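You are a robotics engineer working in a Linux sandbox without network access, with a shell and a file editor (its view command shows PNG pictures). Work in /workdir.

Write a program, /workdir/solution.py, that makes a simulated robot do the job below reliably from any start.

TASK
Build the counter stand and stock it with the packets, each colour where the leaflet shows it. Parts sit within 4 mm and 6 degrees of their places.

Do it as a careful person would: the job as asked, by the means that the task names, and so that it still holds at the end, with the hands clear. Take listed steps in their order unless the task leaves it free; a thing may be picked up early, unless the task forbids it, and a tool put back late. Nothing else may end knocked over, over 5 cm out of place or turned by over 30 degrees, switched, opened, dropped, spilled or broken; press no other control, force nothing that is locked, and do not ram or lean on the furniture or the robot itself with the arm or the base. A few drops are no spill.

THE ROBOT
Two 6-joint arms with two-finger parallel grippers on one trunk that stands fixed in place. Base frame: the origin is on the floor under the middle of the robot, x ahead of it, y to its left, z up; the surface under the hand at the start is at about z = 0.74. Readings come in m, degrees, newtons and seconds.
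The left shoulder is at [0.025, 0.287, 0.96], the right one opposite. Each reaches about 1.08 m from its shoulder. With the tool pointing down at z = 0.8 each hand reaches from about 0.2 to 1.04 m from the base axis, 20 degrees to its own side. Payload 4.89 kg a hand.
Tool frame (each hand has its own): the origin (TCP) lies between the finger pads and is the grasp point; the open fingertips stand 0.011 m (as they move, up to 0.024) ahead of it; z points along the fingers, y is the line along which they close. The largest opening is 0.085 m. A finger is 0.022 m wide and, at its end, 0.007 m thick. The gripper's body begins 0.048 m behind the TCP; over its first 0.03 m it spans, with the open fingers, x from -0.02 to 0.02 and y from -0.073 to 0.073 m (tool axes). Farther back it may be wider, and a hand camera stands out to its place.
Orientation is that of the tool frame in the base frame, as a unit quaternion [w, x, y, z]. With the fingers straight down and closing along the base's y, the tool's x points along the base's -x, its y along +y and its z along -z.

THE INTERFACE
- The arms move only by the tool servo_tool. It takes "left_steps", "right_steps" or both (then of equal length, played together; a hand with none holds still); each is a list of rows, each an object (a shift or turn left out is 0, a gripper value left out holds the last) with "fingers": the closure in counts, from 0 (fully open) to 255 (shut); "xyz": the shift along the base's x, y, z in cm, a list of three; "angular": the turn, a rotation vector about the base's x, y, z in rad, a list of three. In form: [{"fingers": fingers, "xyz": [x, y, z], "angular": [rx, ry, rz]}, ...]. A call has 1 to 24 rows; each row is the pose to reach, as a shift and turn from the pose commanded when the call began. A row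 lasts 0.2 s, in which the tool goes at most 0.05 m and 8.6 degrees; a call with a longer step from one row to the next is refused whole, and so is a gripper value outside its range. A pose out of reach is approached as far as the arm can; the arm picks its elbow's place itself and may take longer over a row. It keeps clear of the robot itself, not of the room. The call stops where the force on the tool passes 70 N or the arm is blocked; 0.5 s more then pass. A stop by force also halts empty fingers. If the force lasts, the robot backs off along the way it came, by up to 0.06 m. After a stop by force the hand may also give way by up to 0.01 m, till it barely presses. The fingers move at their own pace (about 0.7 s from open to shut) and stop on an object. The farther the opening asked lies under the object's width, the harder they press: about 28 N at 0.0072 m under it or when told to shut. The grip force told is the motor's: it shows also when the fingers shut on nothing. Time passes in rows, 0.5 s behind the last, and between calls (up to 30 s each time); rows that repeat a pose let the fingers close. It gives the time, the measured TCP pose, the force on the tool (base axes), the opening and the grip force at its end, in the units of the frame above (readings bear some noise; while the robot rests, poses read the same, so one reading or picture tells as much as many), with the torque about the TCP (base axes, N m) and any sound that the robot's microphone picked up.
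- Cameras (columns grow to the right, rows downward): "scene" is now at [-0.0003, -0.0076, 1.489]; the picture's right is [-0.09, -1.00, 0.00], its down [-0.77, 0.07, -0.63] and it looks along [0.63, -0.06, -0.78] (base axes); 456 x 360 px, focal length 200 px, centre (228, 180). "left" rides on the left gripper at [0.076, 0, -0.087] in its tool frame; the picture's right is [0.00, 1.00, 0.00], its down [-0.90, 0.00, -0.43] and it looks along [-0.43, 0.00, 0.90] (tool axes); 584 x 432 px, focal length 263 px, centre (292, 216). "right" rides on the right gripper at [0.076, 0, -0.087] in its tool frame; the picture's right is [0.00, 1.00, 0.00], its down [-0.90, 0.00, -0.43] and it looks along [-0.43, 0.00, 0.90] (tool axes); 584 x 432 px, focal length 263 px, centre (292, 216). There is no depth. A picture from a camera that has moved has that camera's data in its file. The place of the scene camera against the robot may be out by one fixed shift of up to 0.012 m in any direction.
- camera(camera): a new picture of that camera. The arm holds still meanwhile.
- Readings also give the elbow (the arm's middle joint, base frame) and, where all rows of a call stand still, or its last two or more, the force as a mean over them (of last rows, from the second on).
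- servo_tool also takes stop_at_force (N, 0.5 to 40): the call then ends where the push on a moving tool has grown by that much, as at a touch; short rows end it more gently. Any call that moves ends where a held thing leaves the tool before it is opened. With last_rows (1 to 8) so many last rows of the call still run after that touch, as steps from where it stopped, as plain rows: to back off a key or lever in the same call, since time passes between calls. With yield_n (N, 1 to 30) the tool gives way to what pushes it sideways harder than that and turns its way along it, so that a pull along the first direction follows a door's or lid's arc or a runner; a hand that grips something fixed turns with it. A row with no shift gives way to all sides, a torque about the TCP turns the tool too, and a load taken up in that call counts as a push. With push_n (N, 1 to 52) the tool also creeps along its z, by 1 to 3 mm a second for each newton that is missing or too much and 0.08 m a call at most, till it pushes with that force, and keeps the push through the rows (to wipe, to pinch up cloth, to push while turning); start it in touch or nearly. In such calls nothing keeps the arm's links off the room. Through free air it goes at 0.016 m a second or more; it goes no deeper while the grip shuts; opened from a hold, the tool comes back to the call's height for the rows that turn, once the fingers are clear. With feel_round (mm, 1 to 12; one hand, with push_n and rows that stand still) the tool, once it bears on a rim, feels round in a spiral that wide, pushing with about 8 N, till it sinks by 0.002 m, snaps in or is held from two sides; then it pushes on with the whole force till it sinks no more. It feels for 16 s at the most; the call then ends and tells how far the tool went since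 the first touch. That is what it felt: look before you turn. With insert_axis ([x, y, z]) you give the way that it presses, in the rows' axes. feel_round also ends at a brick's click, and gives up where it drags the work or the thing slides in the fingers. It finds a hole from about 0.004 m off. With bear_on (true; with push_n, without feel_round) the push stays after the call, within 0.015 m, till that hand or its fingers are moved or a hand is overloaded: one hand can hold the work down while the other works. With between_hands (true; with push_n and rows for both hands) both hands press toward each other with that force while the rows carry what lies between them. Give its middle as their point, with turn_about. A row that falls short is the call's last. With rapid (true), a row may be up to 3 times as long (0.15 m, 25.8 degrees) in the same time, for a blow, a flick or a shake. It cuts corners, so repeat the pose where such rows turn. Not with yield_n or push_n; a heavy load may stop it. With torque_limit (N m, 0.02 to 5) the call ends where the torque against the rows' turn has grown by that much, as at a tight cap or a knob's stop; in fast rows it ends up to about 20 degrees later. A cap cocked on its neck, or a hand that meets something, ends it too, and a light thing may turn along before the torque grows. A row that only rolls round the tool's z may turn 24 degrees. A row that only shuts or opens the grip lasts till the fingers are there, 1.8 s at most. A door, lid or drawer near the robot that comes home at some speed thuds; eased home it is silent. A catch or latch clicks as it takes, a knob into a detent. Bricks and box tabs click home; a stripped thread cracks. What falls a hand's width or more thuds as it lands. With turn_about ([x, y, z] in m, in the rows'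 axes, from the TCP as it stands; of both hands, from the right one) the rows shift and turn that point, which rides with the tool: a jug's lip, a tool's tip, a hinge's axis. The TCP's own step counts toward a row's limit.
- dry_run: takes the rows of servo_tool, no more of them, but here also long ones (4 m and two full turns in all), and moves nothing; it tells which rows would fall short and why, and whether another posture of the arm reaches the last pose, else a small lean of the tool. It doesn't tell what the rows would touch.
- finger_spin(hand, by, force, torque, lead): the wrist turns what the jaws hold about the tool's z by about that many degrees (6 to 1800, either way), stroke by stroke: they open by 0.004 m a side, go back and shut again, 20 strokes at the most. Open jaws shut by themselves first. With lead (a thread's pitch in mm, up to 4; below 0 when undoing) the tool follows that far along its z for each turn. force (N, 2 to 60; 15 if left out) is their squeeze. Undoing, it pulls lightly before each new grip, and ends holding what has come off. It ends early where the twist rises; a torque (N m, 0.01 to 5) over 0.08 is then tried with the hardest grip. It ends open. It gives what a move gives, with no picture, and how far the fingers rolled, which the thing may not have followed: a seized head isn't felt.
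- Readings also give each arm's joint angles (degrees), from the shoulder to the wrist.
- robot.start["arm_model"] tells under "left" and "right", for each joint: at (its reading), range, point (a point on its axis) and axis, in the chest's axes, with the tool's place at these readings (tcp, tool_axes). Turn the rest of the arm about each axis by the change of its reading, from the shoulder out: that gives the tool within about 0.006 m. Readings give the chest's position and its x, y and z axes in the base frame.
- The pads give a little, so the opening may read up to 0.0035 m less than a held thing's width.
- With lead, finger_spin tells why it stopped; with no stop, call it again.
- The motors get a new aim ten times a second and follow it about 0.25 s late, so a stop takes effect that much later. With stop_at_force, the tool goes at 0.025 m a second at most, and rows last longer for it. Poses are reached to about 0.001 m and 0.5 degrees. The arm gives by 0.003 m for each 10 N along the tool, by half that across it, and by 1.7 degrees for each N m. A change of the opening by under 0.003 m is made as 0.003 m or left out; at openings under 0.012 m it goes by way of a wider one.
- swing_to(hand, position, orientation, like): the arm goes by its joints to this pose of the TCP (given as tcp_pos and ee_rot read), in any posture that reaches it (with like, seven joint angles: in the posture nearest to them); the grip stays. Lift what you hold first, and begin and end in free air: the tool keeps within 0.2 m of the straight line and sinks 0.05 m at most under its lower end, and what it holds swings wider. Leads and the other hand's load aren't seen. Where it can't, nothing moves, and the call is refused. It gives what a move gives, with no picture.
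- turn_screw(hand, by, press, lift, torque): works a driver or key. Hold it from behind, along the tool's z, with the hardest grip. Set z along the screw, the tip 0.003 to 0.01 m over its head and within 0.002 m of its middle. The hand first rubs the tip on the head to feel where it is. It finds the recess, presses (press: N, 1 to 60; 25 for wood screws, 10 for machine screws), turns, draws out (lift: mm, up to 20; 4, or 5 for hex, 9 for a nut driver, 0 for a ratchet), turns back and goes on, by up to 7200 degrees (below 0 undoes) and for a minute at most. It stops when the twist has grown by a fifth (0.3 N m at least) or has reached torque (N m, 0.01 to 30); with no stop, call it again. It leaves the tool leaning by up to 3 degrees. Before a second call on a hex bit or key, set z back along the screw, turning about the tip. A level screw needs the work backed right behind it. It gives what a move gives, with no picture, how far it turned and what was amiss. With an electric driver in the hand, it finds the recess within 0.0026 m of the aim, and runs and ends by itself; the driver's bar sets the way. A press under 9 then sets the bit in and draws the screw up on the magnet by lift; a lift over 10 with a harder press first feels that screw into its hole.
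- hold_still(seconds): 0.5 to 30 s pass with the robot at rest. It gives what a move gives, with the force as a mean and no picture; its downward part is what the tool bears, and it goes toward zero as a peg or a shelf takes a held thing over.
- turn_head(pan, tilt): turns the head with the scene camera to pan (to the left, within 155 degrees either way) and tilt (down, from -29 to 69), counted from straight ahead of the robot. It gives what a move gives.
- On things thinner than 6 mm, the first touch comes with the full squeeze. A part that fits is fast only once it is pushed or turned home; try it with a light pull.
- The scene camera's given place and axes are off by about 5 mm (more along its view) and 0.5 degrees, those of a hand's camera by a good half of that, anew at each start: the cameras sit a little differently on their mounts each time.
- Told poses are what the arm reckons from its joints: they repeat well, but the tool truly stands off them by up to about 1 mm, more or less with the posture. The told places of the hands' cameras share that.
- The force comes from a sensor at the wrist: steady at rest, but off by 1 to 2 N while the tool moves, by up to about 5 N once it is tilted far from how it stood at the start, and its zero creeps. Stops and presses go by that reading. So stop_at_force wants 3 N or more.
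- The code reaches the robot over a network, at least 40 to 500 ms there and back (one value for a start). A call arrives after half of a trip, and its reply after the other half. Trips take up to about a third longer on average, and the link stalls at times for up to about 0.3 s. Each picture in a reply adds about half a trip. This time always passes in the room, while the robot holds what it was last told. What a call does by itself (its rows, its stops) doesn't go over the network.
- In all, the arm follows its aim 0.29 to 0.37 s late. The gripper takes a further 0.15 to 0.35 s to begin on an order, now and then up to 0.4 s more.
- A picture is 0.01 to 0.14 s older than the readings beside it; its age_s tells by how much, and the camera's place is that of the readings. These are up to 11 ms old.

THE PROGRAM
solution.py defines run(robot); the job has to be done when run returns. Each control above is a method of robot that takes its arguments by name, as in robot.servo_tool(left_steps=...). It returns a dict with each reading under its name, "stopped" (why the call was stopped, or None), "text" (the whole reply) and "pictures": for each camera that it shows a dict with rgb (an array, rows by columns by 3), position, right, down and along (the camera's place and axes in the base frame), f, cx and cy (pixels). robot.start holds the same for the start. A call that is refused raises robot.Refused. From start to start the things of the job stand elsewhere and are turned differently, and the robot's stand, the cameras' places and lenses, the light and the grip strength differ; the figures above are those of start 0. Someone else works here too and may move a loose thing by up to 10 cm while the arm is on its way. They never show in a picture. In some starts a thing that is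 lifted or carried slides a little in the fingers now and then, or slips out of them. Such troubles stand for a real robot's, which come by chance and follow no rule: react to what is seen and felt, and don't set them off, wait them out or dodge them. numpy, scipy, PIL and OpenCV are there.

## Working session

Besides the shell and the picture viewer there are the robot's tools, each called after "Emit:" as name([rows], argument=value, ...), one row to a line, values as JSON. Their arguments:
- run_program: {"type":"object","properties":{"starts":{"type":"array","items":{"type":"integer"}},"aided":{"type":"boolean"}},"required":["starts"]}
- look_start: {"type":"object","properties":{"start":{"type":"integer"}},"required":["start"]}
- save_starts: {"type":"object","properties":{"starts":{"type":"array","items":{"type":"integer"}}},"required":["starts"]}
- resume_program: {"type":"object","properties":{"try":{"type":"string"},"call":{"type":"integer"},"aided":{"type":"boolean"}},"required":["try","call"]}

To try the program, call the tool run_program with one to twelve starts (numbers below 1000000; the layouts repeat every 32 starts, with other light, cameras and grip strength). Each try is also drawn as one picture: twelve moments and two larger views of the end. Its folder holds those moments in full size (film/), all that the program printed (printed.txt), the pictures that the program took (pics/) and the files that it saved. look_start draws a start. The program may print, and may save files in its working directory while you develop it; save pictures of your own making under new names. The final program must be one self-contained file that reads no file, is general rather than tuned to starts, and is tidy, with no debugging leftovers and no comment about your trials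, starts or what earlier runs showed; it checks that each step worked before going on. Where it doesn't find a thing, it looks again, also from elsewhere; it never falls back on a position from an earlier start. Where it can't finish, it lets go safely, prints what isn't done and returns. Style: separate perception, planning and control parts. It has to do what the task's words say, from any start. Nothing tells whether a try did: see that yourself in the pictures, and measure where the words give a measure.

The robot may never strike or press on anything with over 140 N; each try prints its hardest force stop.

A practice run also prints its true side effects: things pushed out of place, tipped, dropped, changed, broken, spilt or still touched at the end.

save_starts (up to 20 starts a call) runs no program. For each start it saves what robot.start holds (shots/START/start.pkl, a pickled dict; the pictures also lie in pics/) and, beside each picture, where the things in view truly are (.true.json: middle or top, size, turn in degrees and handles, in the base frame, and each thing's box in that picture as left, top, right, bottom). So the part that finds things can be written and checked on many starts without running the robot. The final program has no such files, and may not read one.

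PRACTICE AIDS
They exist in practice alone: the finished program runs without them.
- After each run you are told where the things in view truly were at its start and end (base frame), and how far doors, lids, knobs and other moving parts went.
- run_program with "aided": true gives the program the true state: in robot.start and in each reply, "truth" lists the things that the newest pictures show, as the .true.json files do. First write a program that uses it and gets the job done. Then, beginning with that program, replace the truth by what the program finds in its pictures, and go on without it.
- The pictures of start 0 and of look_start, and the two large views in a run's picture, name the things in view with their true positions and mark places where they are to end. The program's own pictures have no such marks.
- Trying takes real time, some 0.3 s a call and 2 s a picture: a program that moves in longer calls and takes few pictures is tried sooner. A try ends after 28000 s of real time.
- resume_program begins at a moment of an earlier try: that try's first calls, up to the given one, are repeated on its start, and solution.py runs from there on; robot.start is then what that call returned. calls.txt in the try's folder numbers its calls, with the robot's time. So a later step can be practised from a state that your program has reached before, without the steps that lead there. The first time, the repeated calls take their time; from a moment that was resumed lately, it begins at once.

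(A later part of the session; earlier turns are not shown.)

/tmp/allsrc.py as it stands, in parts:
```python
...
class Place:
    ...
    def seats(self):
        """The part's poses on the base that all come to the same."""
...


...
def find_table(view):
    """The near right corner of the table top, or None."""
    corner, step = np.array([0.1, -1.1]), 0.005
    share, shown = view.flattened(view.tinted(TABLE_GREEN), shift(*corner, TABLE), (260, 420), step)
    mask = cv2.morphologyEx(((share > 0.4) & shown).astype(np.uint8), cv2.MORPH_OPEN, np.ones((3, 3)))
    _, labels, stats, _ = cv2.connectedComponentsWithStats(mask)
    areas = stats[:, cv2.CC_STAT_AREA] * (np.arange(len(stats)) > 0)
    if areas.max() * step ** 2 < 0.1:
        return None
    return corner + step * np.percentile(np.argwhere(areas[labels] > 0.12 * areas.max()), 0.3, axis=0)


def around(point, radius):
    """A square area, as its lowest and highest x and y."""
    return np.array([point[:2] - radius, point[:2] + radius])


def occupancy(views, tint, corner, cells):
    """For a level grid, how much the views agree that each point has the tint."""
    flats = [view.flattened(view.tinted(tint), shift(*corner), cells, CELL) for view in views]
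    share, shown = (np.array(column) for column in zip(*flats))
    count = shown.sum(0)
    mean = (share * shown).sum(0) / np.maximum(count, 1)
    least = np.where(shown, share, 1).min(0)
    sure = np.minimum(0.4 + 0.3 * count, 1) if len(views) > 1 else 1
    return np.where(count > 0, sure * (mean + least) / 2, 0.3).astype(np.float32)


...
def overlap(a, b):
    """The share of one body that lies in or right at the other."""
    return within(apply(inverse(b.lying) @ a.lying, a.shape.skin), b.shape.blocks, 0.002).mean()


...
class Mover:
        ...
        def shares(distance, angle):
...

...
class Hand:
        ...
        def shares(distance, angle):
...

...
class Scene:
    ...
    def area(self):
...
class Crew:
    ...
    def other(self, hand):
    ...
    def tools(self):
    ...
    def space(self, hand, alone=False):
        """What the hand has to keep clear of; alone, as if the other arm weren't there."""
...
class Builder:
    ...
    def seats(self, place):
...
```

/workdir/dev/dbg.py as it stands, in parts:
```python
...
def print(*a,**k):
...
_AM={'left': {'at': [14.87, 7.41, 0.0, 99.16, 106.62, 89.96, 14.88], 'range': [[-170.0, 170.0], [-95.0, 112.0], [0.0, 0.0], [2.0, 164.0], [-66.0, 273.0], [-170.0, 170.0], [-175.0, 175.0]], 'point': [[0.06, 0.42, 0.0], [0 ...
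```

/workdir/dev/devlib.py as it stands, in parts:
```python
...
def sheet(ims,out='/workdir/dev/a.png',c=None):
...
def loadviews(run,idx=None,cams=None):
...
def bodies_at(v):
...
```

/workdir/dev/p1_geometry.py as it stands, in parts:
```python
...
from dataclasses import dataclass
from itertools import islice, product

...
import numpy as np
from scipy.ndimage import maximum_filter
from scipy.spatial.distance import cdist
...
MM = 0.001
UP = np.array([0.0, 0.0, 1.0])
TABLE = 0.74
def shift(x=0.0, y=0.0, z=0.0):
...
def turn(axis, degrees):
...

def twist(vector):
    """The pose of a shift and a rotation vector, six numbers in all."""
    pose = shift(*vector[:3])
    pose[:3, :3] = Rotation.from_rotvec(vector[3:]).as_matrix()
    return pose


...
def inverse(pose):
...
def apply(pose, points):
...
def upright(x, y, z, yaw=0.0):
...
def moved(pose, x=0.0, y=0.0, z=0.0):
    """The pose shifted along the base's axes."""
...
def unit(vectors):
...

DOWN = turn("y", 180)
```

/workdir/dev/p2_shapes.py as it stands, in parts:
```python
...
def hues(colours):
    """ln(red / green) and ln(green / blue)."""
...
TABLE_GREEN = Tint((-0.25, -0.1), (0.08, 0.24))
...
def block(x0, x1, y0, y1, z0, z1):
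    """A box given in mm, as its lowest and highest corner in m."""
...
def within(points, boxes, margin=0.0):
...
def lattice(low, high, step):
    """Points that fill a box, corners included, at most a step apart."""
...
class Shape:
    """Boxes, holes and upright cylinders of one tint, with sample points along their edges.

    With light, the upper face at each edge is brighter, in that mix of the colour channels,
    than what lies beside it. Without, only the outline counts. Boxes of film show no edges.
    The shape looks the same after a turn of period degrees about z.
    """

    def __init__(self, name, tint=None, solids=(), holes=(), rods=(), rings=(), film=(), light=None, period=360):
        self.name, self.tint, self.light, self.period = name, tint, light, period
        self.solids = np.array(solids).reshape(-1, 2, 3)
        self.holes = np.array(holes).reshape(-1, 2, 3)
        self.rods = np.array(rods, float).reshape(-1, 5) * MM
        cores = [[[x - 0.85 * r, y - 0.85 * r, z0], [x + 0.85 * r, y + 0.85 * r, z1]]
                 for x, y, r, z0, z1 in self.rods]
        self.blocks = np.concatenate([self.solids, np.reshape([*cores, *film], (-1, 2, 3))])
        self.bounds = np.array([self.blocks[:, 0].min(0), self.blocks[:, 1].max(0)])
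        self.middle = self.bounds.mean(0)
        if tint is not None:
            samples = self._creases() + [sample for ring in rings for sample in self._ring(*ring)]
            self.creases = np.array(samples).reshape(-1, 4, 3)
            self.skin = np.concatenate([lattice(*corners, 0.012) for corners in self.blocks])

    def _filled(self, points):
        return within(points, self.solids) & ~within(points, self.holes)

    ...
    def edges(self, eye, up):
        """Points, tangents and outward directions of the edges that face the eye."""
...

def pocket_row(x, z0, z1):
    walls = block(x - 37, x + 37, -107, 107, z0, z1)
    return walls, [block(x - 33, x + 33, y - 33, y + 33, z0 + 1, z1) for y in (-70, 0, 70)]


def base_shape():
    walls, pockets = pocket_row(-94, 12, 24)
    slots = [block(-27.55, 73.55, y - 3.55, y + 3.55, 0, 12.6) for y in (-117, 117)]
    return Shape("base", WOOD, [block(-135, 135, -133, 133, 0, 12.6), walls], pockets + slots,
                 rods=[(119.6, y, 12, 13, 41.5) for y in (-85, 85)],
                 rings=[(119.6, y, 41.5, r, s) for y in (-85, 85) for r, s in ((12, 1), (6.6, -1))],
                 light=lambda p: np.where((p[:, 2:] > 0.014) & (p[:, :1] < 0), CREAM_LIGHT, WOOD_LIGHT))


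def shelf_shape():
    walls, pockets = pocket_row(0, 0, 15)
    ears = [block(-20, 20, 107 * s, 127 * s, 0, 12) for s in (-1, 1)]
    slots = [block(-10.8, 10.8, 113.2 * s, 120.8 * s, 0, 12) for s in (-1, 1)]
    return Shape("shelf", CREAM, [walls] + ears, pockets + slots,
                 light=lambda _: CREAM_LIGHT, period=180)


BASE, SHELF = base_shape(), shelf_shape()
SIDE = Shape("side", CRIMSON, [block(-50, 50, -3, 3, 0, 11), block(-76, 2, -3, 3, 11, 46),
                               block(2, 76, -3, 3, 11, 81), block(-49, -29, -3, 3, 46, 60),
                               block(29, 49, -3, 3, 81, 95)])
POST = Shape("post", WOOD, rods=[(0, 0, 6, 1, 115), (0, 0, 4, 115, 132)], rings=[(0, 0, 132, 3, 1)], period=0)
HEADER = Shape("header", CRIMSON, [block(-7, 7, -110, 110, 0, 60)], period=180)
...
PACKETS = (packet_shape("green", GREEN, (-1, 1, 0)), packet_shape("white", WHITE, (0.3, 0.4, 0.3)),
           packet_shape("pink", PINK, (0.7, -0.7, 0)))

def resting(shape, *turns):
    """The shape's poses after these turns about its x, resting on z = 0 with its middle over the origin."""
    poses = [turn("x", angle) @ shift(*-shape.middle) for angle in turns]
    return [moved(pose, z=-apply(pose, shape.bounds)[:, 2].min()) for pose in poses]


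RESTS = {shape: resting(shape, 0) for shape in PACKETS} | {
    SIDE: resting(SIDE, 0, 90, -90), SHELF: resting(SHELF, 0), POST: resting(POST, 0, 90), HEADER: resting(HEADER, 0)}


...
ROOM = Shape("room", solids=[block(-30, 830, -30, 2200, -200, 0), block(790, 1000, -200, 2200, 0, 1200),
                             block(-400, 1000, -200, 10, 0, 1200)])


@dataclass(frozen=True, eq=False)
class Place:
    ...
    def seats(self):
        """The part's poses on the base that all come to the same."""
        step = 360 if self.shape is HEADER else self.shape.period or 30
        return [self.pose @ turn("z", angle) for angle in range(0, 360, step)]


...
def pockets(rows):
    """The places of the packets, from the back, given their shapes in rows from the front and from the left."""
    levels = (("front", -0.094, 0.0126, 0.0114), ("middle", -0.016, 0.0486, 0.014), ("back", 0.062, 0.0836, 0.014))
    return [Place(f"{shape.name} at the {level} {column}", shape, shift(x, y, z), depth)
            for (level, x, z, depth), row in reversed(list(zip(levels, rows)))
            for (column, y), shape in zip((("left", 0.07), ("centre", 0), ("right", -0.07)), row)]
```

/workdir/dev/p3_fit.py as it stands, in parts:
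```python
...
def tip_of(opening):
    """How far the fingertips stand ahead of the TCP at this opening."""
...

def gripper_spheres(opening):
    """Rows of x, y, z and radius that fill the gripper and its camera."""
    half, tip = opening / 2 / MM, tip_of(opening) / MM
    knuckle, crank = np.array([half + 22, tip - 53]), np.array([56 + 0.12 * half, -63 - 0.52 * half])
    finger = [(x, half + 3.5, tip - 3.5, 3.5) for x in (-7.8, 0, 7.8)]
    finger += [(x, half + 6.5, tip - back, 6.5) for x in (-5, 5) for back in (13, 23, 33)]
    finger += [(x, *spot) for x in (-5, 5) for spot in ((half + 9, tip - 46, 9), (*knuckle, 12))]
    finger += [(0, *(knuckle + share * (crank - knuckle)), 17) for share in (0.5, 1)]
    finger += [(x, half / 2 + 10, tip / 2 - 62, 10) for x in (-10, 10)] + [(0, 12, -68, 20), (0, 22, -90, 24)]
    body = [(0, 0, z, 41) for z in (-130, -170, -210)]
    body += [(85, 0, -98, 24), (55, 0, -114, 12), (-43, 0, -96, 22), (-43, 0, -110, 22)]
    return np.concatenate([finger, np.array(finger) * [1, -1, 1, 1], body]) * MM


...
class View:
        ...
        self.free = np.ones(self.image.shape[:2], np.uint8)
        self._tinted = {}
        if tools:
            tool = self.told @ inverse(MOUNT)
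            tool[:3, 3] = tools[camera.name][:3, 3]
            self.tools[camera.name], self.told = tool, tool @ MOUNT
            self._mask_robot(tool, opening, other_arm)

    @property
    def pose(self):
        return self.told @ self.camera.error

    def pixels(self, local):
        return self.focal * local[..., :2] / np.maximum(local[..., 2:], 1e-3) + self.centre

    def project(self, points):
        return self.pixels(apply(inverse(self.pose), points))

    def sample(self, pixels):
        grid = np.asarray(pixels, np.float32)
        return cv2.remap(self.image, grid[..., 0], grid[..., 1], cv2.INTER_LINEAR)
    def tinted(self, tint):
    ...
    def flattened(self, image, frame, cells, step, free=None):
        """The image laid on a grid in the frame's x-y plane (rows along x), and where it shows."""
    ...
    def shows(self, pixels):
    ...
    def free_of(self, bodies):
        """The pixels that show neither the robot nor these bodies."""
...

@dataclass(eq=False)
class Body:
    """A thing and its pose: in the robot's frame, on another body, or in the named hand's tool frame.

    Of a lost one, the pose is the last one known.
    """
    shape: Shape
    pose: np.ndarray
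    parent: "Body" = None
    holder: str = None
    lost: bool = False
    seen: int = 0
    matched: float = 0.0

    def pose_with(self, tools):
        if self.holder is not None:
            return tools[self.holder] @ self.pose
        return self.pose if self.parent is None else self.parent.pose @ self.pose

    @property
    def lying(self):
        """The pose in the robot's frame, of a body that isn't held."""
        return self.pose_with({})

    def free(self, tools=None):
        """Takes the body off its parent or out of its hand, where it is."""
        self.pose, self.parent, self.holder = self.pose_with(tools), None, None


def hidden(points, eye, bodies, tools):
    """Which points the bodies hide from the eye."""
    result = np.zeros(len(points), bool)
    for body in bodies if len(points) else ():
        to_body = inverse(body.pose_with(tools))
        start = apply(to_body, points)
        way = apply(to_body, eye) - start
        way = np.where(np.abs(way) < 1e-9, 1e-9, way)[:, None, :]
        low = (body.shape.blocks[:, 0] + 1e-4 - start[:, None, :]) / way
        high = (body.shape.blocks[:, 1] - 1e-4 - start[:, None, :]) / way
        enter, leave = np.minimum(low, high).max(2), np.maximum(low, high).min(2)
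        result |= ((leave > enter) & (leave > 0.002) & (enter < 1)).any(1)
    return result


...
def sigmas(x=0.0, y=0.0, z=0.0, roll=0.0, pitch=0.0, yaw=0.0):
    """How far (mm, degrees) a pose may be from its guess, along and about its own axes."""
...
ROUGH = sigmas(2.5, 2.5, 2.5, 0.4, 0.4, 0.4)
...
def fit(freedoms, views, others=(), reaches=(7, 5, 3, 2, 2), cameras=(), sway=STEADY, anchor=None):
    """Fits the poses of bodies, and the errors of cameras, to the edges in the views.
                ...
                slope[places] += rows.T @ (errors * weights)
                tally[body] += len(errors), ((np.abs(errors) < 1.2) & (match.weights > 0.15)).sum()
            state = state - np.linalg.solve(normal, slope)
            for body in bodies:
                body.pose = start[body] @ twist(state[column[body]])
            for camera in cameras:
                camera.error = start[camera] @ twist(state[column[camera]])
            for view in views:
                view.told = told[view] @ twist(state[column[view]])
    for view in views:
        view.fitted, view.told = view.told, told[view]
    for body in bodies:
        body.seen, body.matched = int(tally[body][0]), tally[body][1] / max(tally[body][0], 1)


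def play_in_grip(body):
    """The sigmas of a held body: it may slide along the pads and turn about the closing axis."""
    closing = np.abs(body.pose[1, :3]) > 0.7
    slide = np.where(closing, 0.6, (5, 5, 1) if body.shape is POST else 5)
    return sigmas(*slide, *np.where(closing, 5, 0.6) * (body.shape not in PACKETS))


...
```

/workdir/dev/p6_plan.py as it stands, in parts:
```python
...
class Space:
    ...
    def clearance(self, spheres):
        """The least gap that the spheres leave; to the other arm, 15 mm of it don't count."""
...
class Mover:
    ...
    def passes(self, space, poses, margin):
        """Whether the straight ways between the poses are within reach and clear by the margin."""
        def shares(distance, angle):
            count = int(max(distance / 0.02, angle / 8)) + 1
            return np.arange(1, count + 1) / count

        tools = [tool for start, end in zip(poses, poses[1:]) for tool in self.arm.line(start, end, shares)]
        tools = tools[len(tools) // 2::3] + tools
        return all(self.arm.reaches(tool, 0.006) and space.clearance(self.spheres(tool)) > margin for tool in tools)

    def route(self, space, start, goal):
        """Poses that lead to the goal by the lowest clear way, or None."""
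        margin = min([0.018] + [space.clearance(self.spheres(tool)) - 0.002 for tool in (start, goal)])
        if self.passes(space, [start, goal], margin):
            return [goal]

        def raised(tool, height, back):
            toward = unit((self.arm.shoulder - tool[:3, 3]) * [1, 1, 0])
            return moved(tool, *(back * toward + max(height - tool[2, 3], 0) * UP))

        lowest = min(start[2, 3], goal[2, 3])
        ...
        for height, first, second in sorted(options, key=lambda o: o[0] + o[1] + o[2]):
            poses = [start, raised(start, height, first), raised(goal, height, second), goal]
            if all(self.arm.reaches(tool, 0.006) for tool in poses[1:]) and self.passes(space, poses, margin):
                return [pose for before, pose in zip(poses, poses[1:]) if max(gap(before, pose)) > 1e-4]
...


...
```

View /workdir/dev/a.png

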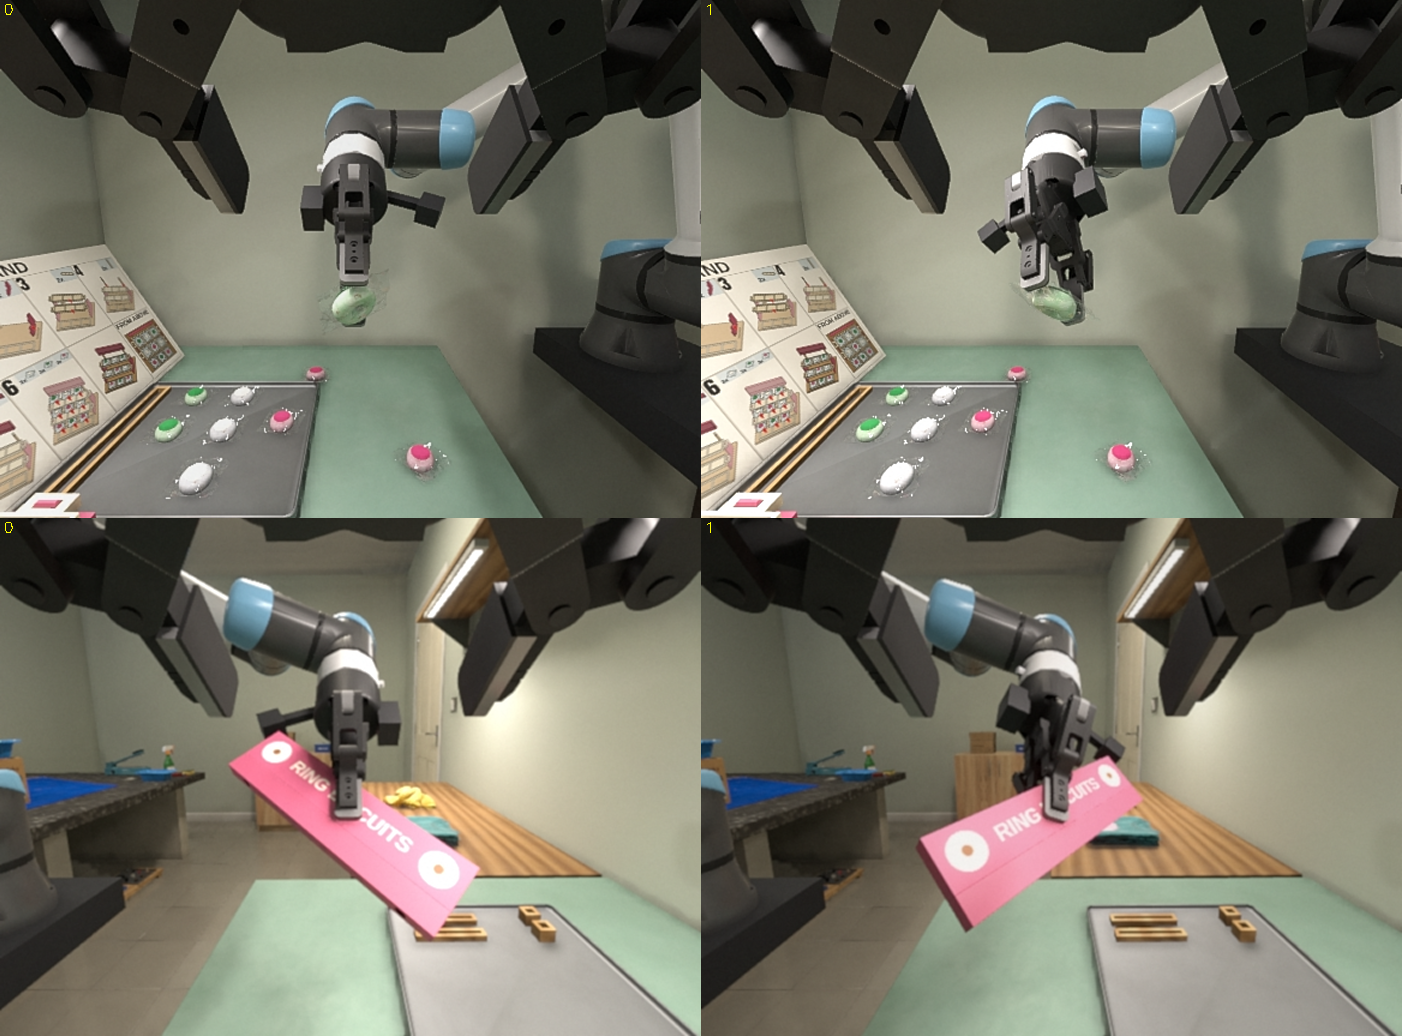

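```bash
cd /workdir/dev; mkdir -p old14; cp p[0-9]_*.py dbg.py old14/; python3 - <<'EOF'
import re
def sub(f,a,b,n=1):
    s=open(f).read(); assert s.count(a)>=1,(f,a); open(f,'w').write(s.replace(a,b) if n==0 else s.replace(a,b,n))
# geometry
sub('p1_geometry.py','from scipy.ndimage import maximum_filter','from scipy.ndimage import map_coordinates, maximum_filter')
sub('p1_geometry.py','''def twist(vector):
    """The pose of a shift and a rotation vector, six numbers in all."""
    pose = shift(*vector[:3])
    pose[:3, :3] = Rotation.from_rotvec(vector[3:]).as_matrix()
    return pose
''','''def twist(vectors):
    """The pose of a shift and a rotation vector, six numbers in all; or a row of such poses."""
    poses = np.tile(np.eye(4), (*vectors.shape[:-1], 1, 1))
    poses[..., :3, 3] = vectors[..., :3]
    poses[..., :3, :3] = Rotation.from_rotvec(vectors[..., 3:]).as_matrix()
    return poses
''')
sub('p1_geometry.py','''DOWN = turn("y", 180)''','''def dot(first, second):
    return (first * second).sum(-1)


DOWN = turn("y", 180)''')
# shapes
f='p2_shapes.py'
sub(f,'''    than what lies beside it. Without, only the outline counts. Boxes of film show no edges.
    The shape looks the same after a turn of period degrees about z.''','''    than what lies beside it. Without, only the outline counts. Boxes of film show no edges
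    and hide nothing. The shape is the same after a turn of period degrees about z.''')
sub(f,'''        cores = [[[x - 0.85 * r, y - 0.85 * r, z0], [x + 0.85 * r, y + 0.85 * r, z1]]
                 for x, y, r, z0, z1 in self.rods]
        self.blocks = np.concatenate([self.solids, np.reshape([*cores, *film], (-1, 2, 3))])
''','''        self.opaque = np.concatenate([self.solids, self._rod_boxes(0.7)])
        self.blocks = np.concatenate([self.solids, self._rod_boxes(0.9), np.reshape(film, (-1, 2, 3))])
''')
sub(f,'''    def _filled(self, points):''','''    def _rod_boxes(self, share):
        return np.reshape([[[x - share * r, y - share * r, z0], [x + share * r, y + share * r, z1]]
                           for x, y, r, z0, z1 in self.rods], (-1, 2, 3))

    def _filled(self, points):''')
sub(f,'''def pocket_row(x, z0, z1):
    walls = block(x - 37, x + 37, -107, 107, z0, z1)
    return walls, [block(x - 33, x + 33, y - 33, y + 33, z0 + 1, z1) for y in (-70, 0, 70)]''','''def pocket_row(x, bottom, floor, top):
    walls = block(x - 37, x + 37, -107, 107, bottom, top)
    return walls, [block(x - 33, x + 33, y - 33, y + 33, floor, top) for y in (-70, 0, 70)]''')
sub(f,'pocket_row(-94, 12, 24)','pocket_row(-94, 12, 13, 24)')
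sub(f,'pocket_row(0, 0, 15)','pocket_row(0, 0, 5, 15)')
sub(f,'''def resting(shape, *turns):
    """The shape's poses after these turns about its x, resting on z = 0 with its middle over the origin."""
    poses = [turn("x", angle) @ shift(*-shape.middle) for angle in turns]
    return [moved(pose, z=-apply(pose, shape.bounds)[:, 2].min()) for pose in poses]


RESTS = {shape: resting(shape, 0) for shape in PACKETS} | {
    SIDE: resting(SIDE, 0, 90, -90), SHELF: resting(SHELF, 0), POST: resting(POST, 0, 90), HEADER: resting(HEADER, 0)}
''','''def resting(shape, axis, *angles):
    """The shape's poses after these turns, resting on z = 0 with its middle over the origin."""
    poses = [turn(axis, angle) @ shift(*-shape.middle) for angle in angles]
    return [moved(pose, z=-apply(pose, shape.skin)[:, 2].min()) for pose in poses]


def look_alikes(shape):
    """The turns about its middle after which the shape is easily mistaken for itself."""
    turns = {BASE: [turn("z", angle) for angle in (90, 180, 270)], POST: [turn("x", 180)], HEADER: [turn("x", 180)]}
    return [shift(*shape.middle) @ turned @ shift(*-shape.middle) for turned in turns.get(shape, ())]


RESTS = {shape: resting(shape, "x", 0) for shape in (BASE, SHELF, *PACKETS)} | {
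    SIDE: resting(SIDE, "x", 90, -90), POST: resting(POST, "x", 90),
    HEADER: resting(HEADER, "y", 0, 90, -90) + resting(HEADER, "x", 90, -90)}
''')
sub(f,'''                             block(-400, 1000, -200, 10, 0, 1200)])
''','''                             block(-400, 1000, -200, 10, 0, 1200)])
TRUNK = Shape("trunk", solids=[block(-300, 180, -600, 600, 0, 820), block(-20, 140, -500, 500, 820, 1030)])
''')
sub(f,'''        step = 360 if self.shape is HEADER else self.shape.period or 30
        return [self.pose @ turn("z", angle) for angle in range(0, 360, step)]''','''        return [self.pose @ turn("z", angle) for angle in range(0, 360, self.shape.period or 30)]''')
sub(f,'''(("front", -0.094, 0.0126, 0.0114), ("middle", -0.016, 0.0486, 0.014), ("back", 0.062, 0.0836, 0.014))''','''(("front", -0.094, 0.0126, 0.0114), ("middle", -0.016, 0.0526, 0.01), ("back", 0.062, 0.0876, 0.01))''')
# fit
f='p3_fit.py'
sub(f,'body.shape.blocks[:, 0] + 1e-4','body.shape.opaque[:, 0] + 1e-4')
sub(f,'body.shape.blocks[:, 1] - 1e-4','body.shape.opaque[:, 1] - 1e-4')
sub(f,'view.fitted, view.told = view.told, told[view]','view.told = told[view]')
sub(f,'''    def free(self, tools=None):''','''    @property
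    def centre(self):
        return apply(self.lying, self.shape.middle)

    def free(self, tools=None):''')
sub(f,'''def play_in_grip(body):
    """The sigmas of a held body: it may slide along the pads and turn about the closing axis."""
    closing = np.abs(body.pose[1, :3]) > 0.7
    slide = np.where(closing, 0.6, (5, 5, 1) if body.shape is POST else 5)
    return sigmas(*slide, *np.where(closing, 5, 0.6) * (body.shape not in PACKETS))
''','''def fit_widely(body, play, views, others, **options):
    """Fits one body; if much of it meets no edge, again from scattered guesses, and keeps the best."""
    def merit(pose):
        body.pose = pose
        fit({body: play}, views, others, **options)
        return body.seen * (body.matched - 0.4), body.pose, body.seen, body.matched

    start, draw = body.pose, np.random.default_rng(0)
    best = merit(start)
    if body.seen > 20 and body.matched < 0.7:
        rival = max((merit(start @ twist(2 * play * draw.normal(size=6))) for _ in range(30)), key=lambda m: m[0])
        if rival[0] > best[0] + 0.12 * best[2]:
            best = rival
    _, body.pose, body.seen, body.matched = best


def play_in_grip(body):
    """The sigmas of a held body: it may slide along the pads and turn about the closing axis."""
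    closing = np.abs(body.pose[1, :3]) > 0.7
    slide = np.where(closing, 0.6, (5, 5, 1) if body.shape is POST else 5)
    return sigmas(*slide, *np.where(closing, 5, 0.6) * (body.shape not in PACKETS))


def play_at_rest(body):
    """The sigmas of a body that has been measured where it lies: it may be a little off sideways."""
    vertical = np.abs(body.pose[2, :3]) > 0.7
    return sigmas(*np.where(vertical, 0.1, 2), *np.where(vertical, 1, 0.2) * (body.shape not in PACKETS))
''')
EOF
cat > p4_find.py <<'EOF'


# =====================================================================================
# Perception, second part: finding the table and the parts.
# =====================================================================================

TABLE_SIZE = np.array([0.8, 1.2])
CELL = 0.002
LAYER = 0.006


def find_table(view):
    """The near right corner of the table top, or None."""
    corner, step = np.array([0.1, -1.1]), 0.005
    share, shown = view.flattened(view.tinted(TABLE_GREEN), shift(*corner, TABLE), (260, 420), step)
    mask = cv2.morphologyEx(((share > 0.4) & shown).astype(np.uint8), cv2.MORPH_OPEN, np.ones((3, 3)))
    _, labels, stats, _ = cv2.connectedComponentsWithStats(mask)
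    areas = stats[:, cv2.CC_STAT_AREA] * (np.arange(len(stats)) > 0)
    if areas.max() * step ** 2 < 0.1:
        return None
    return corner + step * np.percentile(np.argwhere(areas[labels] > 0.12 * areas.max()), 0.3, axis=0)


def around(point, radius):
    """A square area, as its lowest and highest x and y."""
    return np.array([point[:2] - radius, point[:2] + radius])


def occupancy(views, masks, tint, corner, cells):
    """For a level grid, how much the views agree that each point has the tint."""
    flats = [view.flattened(view.tinted(tint), shift(*corner), cells, CELL, mask) for view, mask in zip(views, masks)]
    share, shown = (np.array(column) for column in zip(*flats))
    count = shown.sum(0)
    mean = (share * shown).sum(0) / np.maximum(count, 1)
    least = np.where(shown, share, 1).min(0)
    sure = np.minimum(0.4 + 0.3 * count, 1) if len(views) > 1 else 1
    return np.where(count > 0, sure * (mean + least) / 2, 0.3).astype(np.float32)


def template(shape, rest):
    """Points well inside the resting shape, and points just beside it."""
    core = np.concatenate([lattice(*(np.array([low, high]) + np.minimum((high - low) / 2, 0.005) * [[1], [-1]]), 0.01)
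                           for low, high in shape.blocks])
    halo = lattice(shape.bounds[0] - 0.01, shape.bounds[1] + 0.01, 0.007)
    halo = apply(rest, halo[~within(halo, shape.blocks, 0.007) & within(halo, shape.blocks, 0.013)])
    core = apply(rest, core)
    low, high = core[:, 2].min(), core[:, 2].max()
    halo = halo[(halo[:, 2] > low - 0.005) & (halo[:, 2] < high + (0.015 if high - low > 0.02 else 0.005))]
    draw = np.random.default_rng(0)
    far = np.linalg.norm(halo[:, :2] - core[:, :2].mean(0), axis=1) ** 4
    return core[draw.permutation(len(core))[:90]], halo[draw.choice(len(halo), 90, p=far / far.sum())]


def upright_guesses(shape, views, floor, area, count):
    """The scores and poses, upright on the floor within the area, that the colours suit best."""
    pad = int(np.linalg.norm(np.abs(shape.bounds).max(0) + 0.02) / CELL)
    spots = np.ceil((area[1] - area[0]) / CELL).astype(int)
    stride = 1 if shape is POST else 2
    layers = {}

    def layer(index):
        if index not in layers:
            layers[index] = occupancy(views, [view.free for view in views], shape.tint,
                                      (*(area[0] - pad * CELL), TABLE + index * LAYER), spots + 2 * pad)
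        return layers[index]

    def mean_at(points):
        cells = np.round((points - TABLE * UP) / [CELL, CELL, LAYER]).astype(int) + [pad, pad, 0]
        return sum(layer(k)[i:i + spots[0]:stride, j:j + spots[1]:stride] for i, j, k in cells) / len(cells)

    core, halo = template(shape, shift(z=floor))
    yaws = np.arange(0, max(shape.period, 1), 4)
    scores = np.array([mean_at(apply(turn("z", yaw), core)) - 0.8 * mean_at(apply(turn("z", yaw), halo))
                       for yaw in yaws])
    peaks = (scores == maximum_filter(scores, (7, 9, 9), mode=("wrap", "nearest", "nearest"))) & (scores > 0.15)
    found = [(scores[k, i, j], upright(*(area[0] + CELL * stride * np.array([i, j])), floor, yaws[k]))
             for k, i, j in np.argwhere(peaks)]
    return sorted(found, key=lambda guess: -guess[0])[:count]


def tumbled_guesses(shape, views, area, covers, count):
    """The same for any height and any way of lying, by a random search; the covers are blanked out."""
    draw = np.random.default_rng(0)
    flat = min(RESTS[shape], key=lambda rest: apply(rest, shape.middle)[2])
    flat = moved(flat, *-apply(flat, shape.middle))
    core, halo = template(shape, flat)
    points = np.concatenate([core, halo])
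    corner, steps = np.r_[area[0], TABLE], np.array([CELL, CELL, LAYER / 2])
    masks, cells = [view.free_of(covers) for view in views], np.ceil((area[1] - area[0]) / CELL).astype(int)
    volume = np.stack([occupancy(views, masks, shape.tint, corner + height * UP, cells)
                       for height in np.arange(0, 0.2, steps[2])], -1)

    def score(poses):
        spots = (poses[:, :3, :3] @ points.T + poses[:, :3, 3:] - corner[:, None]) / steps[:, None]
        values = map_coordinates(volume, spots.swapaxes(0, 1), order=1)
        sunk = np.clip(-spots[:, 2, :len(core)].min(1), 0, None)
        return values[:, :len(core)].mean(1) - 0.8 * values[:, len(core):].mean(1) - 0.05 * sunk

    size = 24000
    poses = np.tile(np.eye(4), (size, 1, 1))
    tilts = draw.normal(size=(size, 2)) * draw.choice([3, 15, 90], (size, 1)) + 180 * draw.integers(2, size=(size, 2))
    poses[:, :3, :3] = Rotation.from_euler("xyz", np.c_[tilts, draw.uniform(0, 360, size)], degrees=True).as_matrix()
    weights = np.maximum(volume - 0.3, 1e-3).ravel().astype(float) ** 3
    voxels = np.array(np.unravel_index(draw.choice(volume.size, size, p=weights / weights.sum()), volume.shape)).T
    poses[:, :3, 3] = corner + steps * voxels - dot(poses[:, :3, :3], draw.choice(core, size)[:, None, :])
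    poses = poses[np.argsort(-score(poses))[:400]]
    scores = score(poses)
    for scale in np.geomspace(1, 0.08, 160):
        rivals = poses @ twist(scale * sigmas(10, 10, 6, 10, 10, 12) * draw.normal(size=(len(poses), 6)))
        rival_scores = score(rivals)
        better = rival_scores > scores
        poses[better], scores[better] = rivals[better], rival_scores[better]
    found = []
    for index in np.argsort(-scores):
        pose = poses[index] @ flat
        skin = apply(pose, shape.skin)
        if len(found) < count and all(cdist(skin, apply(other, shape.skin)).min(1).max() > 0.012 for _, other in found):
            found.append((scores[index], pose))
    return found


def overlap(a, b):
    """The share of one body that lies in or right at the other."""
    return within(apply(inverse(b.lying) @ a.lying, a.shape.skin), b.shape.blocks, 0.002).mean()


def print_height(body, views):
    """How much paler the upper half of the header's faces is than the lower, where there is no print."""
    total = 0.0
    for view in views:
        face = 0.007 * np.sign(apply(inverse(body.lying), view.pose[:3, 3])[0])
        for sign, low in ((1, 0.036), (-1, 0.012)):
            spots = lattice(np.array([face, -0.1, low]), np.array([face, 0.1, low + 0.012]), 0.004)
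            pixels = view.project(apply(body.lying, spots))
            if sign > 0:
                shown = view.shows(pixels)
            total -= sign * hues(view.sample(pixels[None])[0])[0][shown].sum()
    return total


def right_way_round(body, play, views, others):
    """The body, or one of its look-alikes if that suits the views better."""
    rivals = [Body(body.shape, body.pose @ turned) for turned in look_alikes(body.shape)]
    for rival in rivals:
        fit({rival: play}, views, others, sway=ROUGH)
    return max([body, *rivals], key=lambda one: print_height(one, views) if one.shape is HEADER else one.matched)


def find_parts(shape, guesses, play, views, count, known=(), fixtures=()):
    """Up to count bodies of the shape, other than the known ones, whose edges the views bear out."""
    tried, found, others = [], [], [*known, *fixtures]
    for score, pose in guesses:
        body = Body(shape, pose)
        if all(overlap(body, other) < 0.5 for other in known):
            fit({body: play}, views, others, sway=ROUGH)
            if body.seen > 40:
                tried.append((body.matched + score, body))
    for merit, body in sorted(tried, key=lambda entry: -entry[0]):
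        apart = all(overlap(body, other) < 0.4 for other in [*found, *known])
        if len(found) < count and apart and merit > (1.3 if shape is POST else 0.95):
            found.append(right_way_round(body, play, views, others))
    return [body for body in found if body.matched > 0.45]
EOF
cat > p5_kin.py <<'EOF'


# =====================================================================================
# Planning, first part: what the arms reach.
# =====================================================================================

@dataclass
class Posture:
    """How much farther the arm could stretch, the wrist's angles, its joints from the elbow out, and their axis."""
    slack: np.ndarray
    roll: np.ndarray
    bend: np.ndarray
    joints: tuple
    across: np.ndarray


class Arm:
    """The elbow-up posture of one arm, in closed form, for a tool pose or a whole array of them."""

    def __init__(self, model, chest):
        points, axes = np.array(model["point"]), np.array(model["axis"])
        across = axes[1]
        self.shoulder = np.array(chest) + points[0]
        self.offset = (points[6] - points[0]) @ across
        self.upper, self.fore = (np.linalg.norm(np.cross(points[j] - points[i], across))
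                                 for i, j in ((1, 3), (3, 4)))
        self.wrist = abs((points[6] - points[5]) @ axes[5])
        self.hand = abs((np.array(model["tcp"]) - points[5]) @ axes[6])

    def posture(self, tools):
        closing, along = tools[..., :3, 1], tools[..., :3, 2]
        centre = tools[..., :3, 3] - self.hand * along
        x, y = np.moveaxis((centre - self.shoulder)[..., :2], -1, 0)
        heading = np.arctan2(y, x) - np.arcsin(self.offset / np.maximum(np.hypot(x, y), abs(self.offset)))
        across = np.stack([-np.sin(heading), np.cos(heading), 0 * heading], -1)
        knuckle = centre - self.wrist * unit(np.cross(along, across))
        forearm_end = knuckle - self.offset * across
        span = forearm_end - self.shoulder
        length = np.linalg.norm(span, axis=-1, keepdims=True)
        part = np.clip((length ** 2 + self.upper ** 2 - self.fore ** 2) / (2 * length), 0, self.upper)
        elbow = (self.shoulder + part * unit(span)
                 + np.sqrt(self.upper ** 2 - part ** 2) * unit(np.cross(span, across)))
        roll = np.degrees(np.arctan2(dot(np.cross(across, closing), along), dot(across, closing)))
        return Posture(self.upper + self.fore - length[..., 0], roll, np.degrees(np.arcsin(dot(along, across))),
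                       (elbow, forearm_end, knuckle, centre), across)

    def strain(self, tools, slack=0.012):
        """How awkward the poses are; infinite where they are out of reach."""
        posture = self.posture(tools)
        roll = np.abs(posture.roll)
        reached = (posture.slack > slack) & (posture.slack < 0.56) & (roll < 168) & (np.abs(posture.bend) < 62)
        return np.where(reached, 600 * np.maximum(0.07 - posture.slack, 0) + 0.4 * np.maximum(roll - 100, 0), np.inf)

    def reaches(self, tools, slack=0.012):
        return bool(np.isfinite(self.strain(np.asarray(tools), slack)).all())

    def line(self, start, end, shares):
        """Poses along a straight way, turning the way round that the wrist allows."""
        spin = Rotation.from_matrix(end[:3, :3] @ start[:3, :3].T).as_rotvec()

        def along(steps):
            poses = twist(np.outer(steps, np.r_[0, 0, 0, spin])) @ start
            poses[:, :3, 3] = start[:3, 3] + np.outer(steps, end[:3, 3] - start[:3, 3])
            return poses

        if np.linalg.norm(spin) > 0.2 and np.abs(np.diff(self.posture(along(np.linspace(0, 1, 9))).roll)).max() > 180:
            spin = spin - 2 * np.pi * unit(spin)
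        return along(shares(np.linalg.norm(end[:3, 3] - start[:3, 3]), np.degrees(np.linalg.norm(spin))))

    def spheres(self, tool, opening):
        """Rows of x, y, z and radius that fill the gripper and the arm, down to half the upper arm."""
        posture = self.posture(tool)
        (elbow, end, knuckle, centre), inward = posture.joints, self.offset * posture.across
        links = [(*(elbow + share * (end - elbow)), 0.052) for share in (0.2, 0.4, 0.6, 0.8)]
        links += [(*point, 0.06) for point in (end, (end + knuckle) / 2, knuckle, (knuckle + centre) / 2, centre)]
        links += [(*(elbow + share * inward), 0.07) for share in (0, 0.65, 1.3)]
        links += [(*(elbow + inward + share * (self.shoulder - elbow)), 0.06) for share in (0.2, 0.4)]
        gripper = gripper_spheres(opening)
        return np.concatenate([np.c_[apply(tool, gripper[:, :3]), gripper[:, 3]], links])
EOF
cat > t.py <<'EOF'
exec(open('/workdir/dev/devlib.py').read())
exec([l for l in open('dbg.py') if l.startswith('_AM=')][0])
arms={n:Arm(_AM[n],[0,0,0.96]) for n in ('left','right')}
for run,i,dz in (('014:73',57,-0.014),('014:70',38,-0.0103),('014:70',41,-0.024)):
    V,_=loadviews(run,[i]); v=V[i]; T=dict(v.q['tools']); T['right']=moved(T['right'],z=dz)
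    a=arms['left'].spheres(T['left'],0.085); b=arms['right'].spheres(T['right'],0.03)
    D=cdist(a[:,:3],b[:,:3])-a[:,3:]-b[:,3]; print(run,i,D.min())
EOF
python3 t.py; grep -n -A14 "SEEK side" ../runs/014_start67/log.txt | head -18 | cut -c1-150;  grep -n -A14 "SEEK side" ../runs/014_start71/log.txt | grep view | head -5| cut -c1-150
```

```text
014:73 57 -0.02305126175624081
014:70 38 0.008614318964993206
014:70 41 0.026380456424533585
131: 116.2 #54 SEEK side
132- 116.2 #54 PARK right
133- 120.5 #55   R 17 f None  (439.8 -384.5 1039.4 yaw -0.2 lean 0.4) d [-0.2  0.5 -0.6] F [-0.2 -0.4 -1.1] w 85.3 g 0.1
134- 122.5 #56   L 6 f 0  (712.3 234.3 1007.5 yaw -0.1 lean 3.1) d [-0.55 -0.17  0.49] F [ 0.1 -0.5 -0.2] w 85.0 g 0.2
135- 122.5 #57    view 19 left
136- 126.3 #58   L 13 f 0  (733.4 289.0 1003.3 yaw -74.9 lean 7.9) d [-0.49  0.36  0.29] F [-1.2 -0.2 -0.5] w 85.0 g 0.1
137- 126.3 #59    view 20 left
138- 130.1 #60   L 12 f 0  (737.7 251.3 1005.8 yaw -0.1 lean 3.7) d [-0.15 -0.16 -0.65] F [-0.9  0.5 -0.4] w 85.0 g 0.1
139- 133.2 #61   L 11 f 0  (740.9 221.9 1009.3 yaw 59.9 lean 2.2) d [-0.13  0.22  0.1 ] F [-0.3  0.8  0.2] w 85.0 g 0.0
140- 133.2 #62    view 21 left
141- 133.2 #62 IDENTIFY side  
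142- 133.2 #62    find side [19, 20, 21] 0.7s []
143- 137.2 #63   L 11 f 0  (695.2 395.0 1070.4 yaw 0.0 lean 0.2) d [0.2 0.  0.4] F [-0.8 -0.3 -0.6] w 85.0 g 0.1
144- 137.2 #64    view 22 left
145- 141.1 #65   R 13 f 0  (719.6 -104.7 1069.4 yaw -0.1 lean 0.2) d [-0.4  0.3 -0.6] F [-1.2  0.4 -0.8] w 85.3 g 0.0
--
173: 172.3 #83 SEEK side
174- 172.3 #83 PARK right
93-  89.3 #38    view 13 right
95-  93.0 #40    view 14 right
98-  99.6 #43    view 15 right
102- 103.1 #45    view 16 left
133- 139.9 #66    view 26 right
```

```bash
cd /workdir/dev; cat > t6.py <<'EOF'
exec(open('/workdir/dev/devlib.py').read())
ims=[]
for run,idx in (('014:67',[19,20,21]),('014:71',[13,14,15])):
    V,_=loadviews(run,idx); views=list(V.values()); B=bodies_at(views[-1])
    T=views[0].q['tools']; 
    known=[b for b in B if b.shape.tint is not None]; fix=[b for b in B if b.shape.tint is None]
    tr=[t for v in views for t in v.truth if t['name']=='stepped side']
    print({(tuple(t['centre']),t['yaw'],tuple(t['foot_top_z'])) for t in tr})
    spot=np.array([0.786,0.234]) if run=='014:67' else np.array([0.693,-0.182])
    t=time.time(); G=tumbled_guesses(SIDE,views,around(spot,0.25),[b for b in known if b.shape.tint is SIDE.tint],6); print(time.time()-t)
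    for s,p in G:
        b=Body(SIDE,p); fit({b:sigmas(5,5,5,4,4,4)},views,B,sway=ROUGH); print('%.2f'%s,apply(p,SIDE.middle)*1000,p[2,:3],b.centre*1000,b.pose[2,:3],b.seen,'%.2f'%b.matched)
    F=find_parts(SIDE,G,sigmas(5,5,5,4,4,4),views,1,known,fix); print(time.time()-t,len(F))
    ims+=[draw(v,F,1.0,mask=False) for v in views]
sheet(ims,c=3)
EOF
python3 t6.py
```

```text
{((0.744, 0.312, 0.762), -84.0, (0.759, 0.765)), ((0.778, -0.132, 0.79), -90.0, (0.743, 0.838))}
1.5634140968322754
1.00 [746.02 312.02 763.92] [-0.02  1.    0.03] [745.5  312.42 761.57] [0.   1.   0.03] 579 0.93
1.00 [745.98 313.28 755.26] [ 0.04  1.   -0.05] [745.52 312.47 761.09] [0.   1.   0.02] 567 0.93
1.00 [742.48 313.5  768.32] [-0.01  0.98  0.18] [745.   312.37 761.29] [0.   1.   0.03] 574 0.94
1.00 [741.65 313.39 759.05] [0.05 0.99 0.14] [744.99 312.48 760.43] [0.01 1.   0.03] 512 0.97
1.00 [746.66 311.21 759.23] [-0.08  0.98 -0.18] [745.48 312.58 761.94] [0.   1.   0.01] 581 0.90
1.00 [743.07 309.93 764.78] [ 0.06  0.99 -0.14] [745.38 312.49 762.45] [0.   1.   0.02] 579 0.92
2.078681230545044 1
{((0.67, -0.181, 0.763), 175.0, (0.754, 0.771)), ((0.622, 0.394, 0.791), -91.0, (0.744, 0.839))}
1.2554190158843994
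1.00 [ 670.32 -182.63  764.39] [-0.07  1.    0.04] [ 671.05 -181.44  760.8 ] [-0.08  1.    0.04] 555 0.91
1.00 [ 673.46 -180.7   755.66] [-0.08  1.   -0.02] [ 671.48 -181.18  760.2 ] [-0.08  1.    0.04] 550 0.90
1.00 [ 669.09 -181.5   759.63] [-0.04  0.99 -0.14] [ 671.09 -180.94  761.07] [-0.08  1.    0.04] 572 0.90
1.00 [ 673.88 -180.8   755.88] [-0.14  0.97  0.18] [ 671.3  -181.43  759.17] [-0.07  1.    0.05] 564 0.91
1.00 [ 669.35 -179.86  759.78] [0.04 0.99 0.14] [ 670.91 -181.25  759.71] [-0.07  1.    0.05] 561 0.90
1.00 [ 669.08 -181.02  770.36] [-0.11  0.97  0.22] [ 670.74 -181.63  760.49] [-0.08  1.    0.05] 580 0.90
1.8167426586151123 1
```

```bash
cd /workdir/dev; sed -i 's/\.min(1)\.max() > 0.012 for/.min(1).max() > 0.02 for/' p4_find.py
python3 - <<'EOF'
s=open('p6_plan.py').read()
i=s.index('@dataclass\nclass Grasp:')
s=s[:i]+'''@dataclass(eq=False)
class Grasp:
    """The tool's pose in a thing's frame, the thing's width there and the opening to come and go with."""
    tool: np.ndarray
    width: float
    opening: float
    cost: float


def pinch(point, heading, tilt, width, opening, cost, beyond=19):
    """A grasp from above, tilted about the closing axis, with the fingertips so far beyond a point (mm)."""
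    tool = shift(*np.array(point) * MM) @ turn("z", heading) @ turn("y", -tilt) @ DOWN
    tool = tool @ shift(z=beyond * MM - tip_of(width * MM))
    return Grasp(tool, width * MM, opening * MM, cost + abs(tilt) * (1.0 if tilt > 0 else 1.5))


def edge_pinch(point, lying, heading, tilt, width, opening, cost):
    """A grasp from above of a thing that lies turned so, with the fingertips' lowest corner at a point (mm)."""
    grasp = pinch((0, 0, 0), heading, tilt, width, opening, cost + 100, beyond=0)
    grasp.tool = shift(*np.array(point) * MM) @ lying.T @ grasp.tool @ shift(x=-0.011 * np.sign(tilt))
    return grasp


SLANTS = (0, 20, -20, -35, -45, -55)
GRASPS = {
    SIDE: [pinch((x, 0, z), heading, tilt, 6, 28, abs(x - 15) + 1.5 * (z - 62))
           for x, z, heading, tilt in product((15, 30), (62, 68, 74), (0, 180), (0, 12, 24, 36, 45, -15, -30))]
    + [edge_pinch((x, -up * (3 - low), z), turn("x", 90 * up), heading + turned, tilt, width, opening, cost + 9 * low)
       for (x, z, turned, width, opening, cost), up, heading, tilt, low in product(
           ((39, 59, 90, 74, 85, 0), (39, 88, 90, 20, 40, 40), (-14, 23, 0, 46, 66, 0), (-63, 28.5, 0, 35, 55, 30),
            (63, 46, 0, 70, 85, 30)), (1, -1), (0, 180), SLANTS, (1.0, 2.2))],
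    SHELF: [pinch((0, y, 21.5 + 0.15 * abs(tilt)), heading, tilt, 74, 85, abs(y))
            for y, heading, tilt in product((0, -25, 25), (90, -90), (0, 15, -15))]
    + [pinch((0, y, 26 + 0.18 * abs(tilt)), heading, tilt, 4, 26, 40)
       for y, heading, tilt in product((-35, 35), (0, 180), (0, 15, 25, -15))],
    POST: [pinch((0, 0, z), heading, tilt, 12, 32, z - 100)
           for z, heading, tilt in product((100, 110), range(0, 360, 30), (0, 15, 30, 42, 54))]
    + [edge_pinch((0, -4.5, z), turn("x", 90), heading, tilt, 12, opening, abs(z - 75) + 36 - opening)
       for z, heading, tilt, opening in product((60, 80, 100), (90, -90), SLANTS, (36, 22))],
    HEADER: [pinch((0, y, 43), heading, tilt, 14, 36, 0.7 * abs(y))
             for y, heading, tilt in product((0, -30, 30, -55, 55), (90, -90), (0, 15, 30, 42, -15, -30, -42))]
    + [edge_pinch((-5.5 * up, y, 30), turn("y", -90 * up), heading, tilt, 60, 80, abs(y))
       for y, up, heading, tilt in product((0, -30, 30), (1, -1), (90, -90), SLANTS)],
}
PACKET_GRASPS = [pinch(apply(turn("z", heading), (x, 0, z + 0.1 * abs(tilt))), heading, tilt, width, width + room,
                       2 * abs(x) + 30 * (width - 58) + 10 * (z - 3.5) + 4 * (12 - room), beyond=0)
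                 for (heading, width), tilt, x, z, room in product(((0, 58), (180, 58), (90, 60), (-90, 60)),
                                                                   (0, 12, 25, -12), (0, 9, -9), (3.5, 5.5), (12, 6))]
GRASPS |= dict.fromkeys(PACKETS, PACKET_GRASPS)


@dataclass
class Move:
    """How one arm takes a body and in which of the offered poses it leaves it."""
    arm: Arm
    grasp: Grasp
    seat: np.ndarray


def way_out(tools):
    """The shift by which open fingers rise by a unit along their pads."""
    closing = tools[..., :3, 1]
    return (UP - closing * closing[..., 2:]) / np.maximum(1 - closing[..., 2:] ** 2, 0.1)


def backed_off(tools, rise):
    result = np.array(tools)
    result[..., :3, 3] += rise * way_out(tools)
    return result


def headroom(skin, tool, opening):
    """How far the open fingers must rise to stand clear above these points."""
    spheres = gripper_spheres(opening)
    lowest = (apply(tool, spheres[:, :3])[:, 2] - spheres[:, 3]).min()
    return max(skin[:, 2].max() + 0.02 - lowest, 0.02)


def moves(arms, body, grasps, seats, space):
    """The ways of bringing the body to one of the seats that are within reach and clear, best first.

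    The space holds everything but the body itself.
    """
    poses = np.array([body.lying, *seats])
    tools = poses[:, None] @ np.array([grasp.tool for grasp in grasps]).reshape(-1, 4, 4)
    awkward = np.array([arm.strain(tools) + 0.2 * arm.strain(backed_off(tools, 0.06)) for arm in arms])
    awkward[:, (tools[..., 2, 2] > -0.3) | (np.abs(tools[..., 2, 1]) > 0.7)] = np.inf
    turned = np.arccos(np.clip(((tools[:1] * tools[1:])[..., :3, :3].sum((2, 3)) - 1) / 2, -1, 1))
    costs = awkward[:, :1] + awkward[:, 1:] + 0.1 * np.degrees(turned) + [grasp.cost for grasp in grasps]

    @cache
    def room(a, p, g):
        arm, tool, grasp = arms[a], tools[p, g], grasps[g]
        rise = headroom(apply(poses[p], body.shape.skin), tool, grasp.opening)
        stages = [(0, grasp.width)] + [(share * rise, grasp.opening) for share in (0, 0.3, 0.6, 1)]
        if not arm.reaches(backed_off(tool, rise)):
            return -np.inf
        return min(space.clearance(arm.spheres(backed_off(tool, height), opening)) for height, opening in stages)

    order = np.argwhere(np.isfinite(costs))[np.argsort(costs[np.isfinite(costs)])]
    for least, most in ((0.002, np.inf), (0, 0.002)):
        for a, s, g in order:
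            if room(a, 0, g) > least and least < min(room(a, 0, g), room(a, s + 1, g)) <= most:
                yield Move(arms[a], grasps[g], seats[s])
'''
s=s.replace('''        return all(self.arm.reaches(tool, 0.006) and space.clearance(self.spheres(tool)) > margin for tool in tools)''','''        return self.arm.reaches(tools, 0.006) and all(space.clearance(self.spheres(tool)) > margin for tool in tools)''')
s=s.replace('''if all(self.arm.reaches(tool, 0.006) for tool in poses[1:]) and self.passes''','''if self.arm.reaches(poses[1:], 0.006) and self.passes''')
open('p6_plan.py','w').write(s)
s=open('p1_geometry.py').read()
s=s.replace('from itertools import','from functools import cache\nfrom itertools import')
open('p1_geometry.py','w').write(s)
s=open('p3_fit.py').read()
s=s.replace('def gripper_spheres(opening):','@cache\ndef gripper_spheres(opening):')
open('p3_fit.py','w').write(s)
EOF
cat t5.py
```

```text
exec(open('/workdir/dev/devlib.py').read())
class FakeRobot:
    def __init__(s,n): s.start=pickle.load(open(f'/workdir/shots/{n}/start.pkl','rb'))
def world(s):
    T=truth_bodies(start_truth(s)); scene=Scene(); crew=Crew(FakeRobot(s),scene); sv=Survey(crew)
    h=T['header'][0]; scene.corner=h.pose[:2,3]+[-.575,-.312]; scene.base=T['base'][0]
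    for k in ('shelf','side','header','post'): scene.loose+=sorted(T[k],key=lambda b:b.pose[1,3])
    sv.furnish(Body(ROOM,shift(*scene.corner,TABLE)))
    for t in T['packet']:
        b=Body(PACKETS[0],upright(*t['centre'][:2],t['centre'][2]-.009,wrap(t['yaw']+90,90))); b.t=t; scene.loose.append(b)
    return scene,crew,sv
def desc(m):
    t=m.grasp.tool; return '%s h%.0f t%.0f c%.0f'%('L' if m.arm.shoulder[1]>0 else 'R',yaw_of(t@DOWN),lean_of(t@DOWN),m.grasp.cost)
if __name__=='__main__':
  for s in map(int,sys.argv[1:]):
    scene,crew,sv=world(s); B=Builder(crew,sv); t0=time.time(); o=''
    for place in ASSEMBLY:
        body=[b for b in scene.loose if b.shape is place.shape][0]
        m=B.plan(body,place)
        if m is None:
            o+=' NO '+place.name
            B.take=lambda b,m:print('take',desc(m)); B.set_down=lambda r:print('down',r[0][:3,3],yaw_of(r[0]))
            B.relay(body,place)
        scene.mount(place,body,place.pose)
    t1=time.time()
    S=Stocker(crew,sv); S.examine=lambda b:None
    P=pockets([[PACKETS[0]]*3]*3)
    for b,place in zip([b for b in scene.loose],P):
        m=S.plan(b,place); o+=' | '+(desc(m) if m else 'NONE %s %s'%(place.name,b.t))
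    print(s,'%.1f %.1f'%(t1-t0,time.time()-t1),o,flush=True)
```

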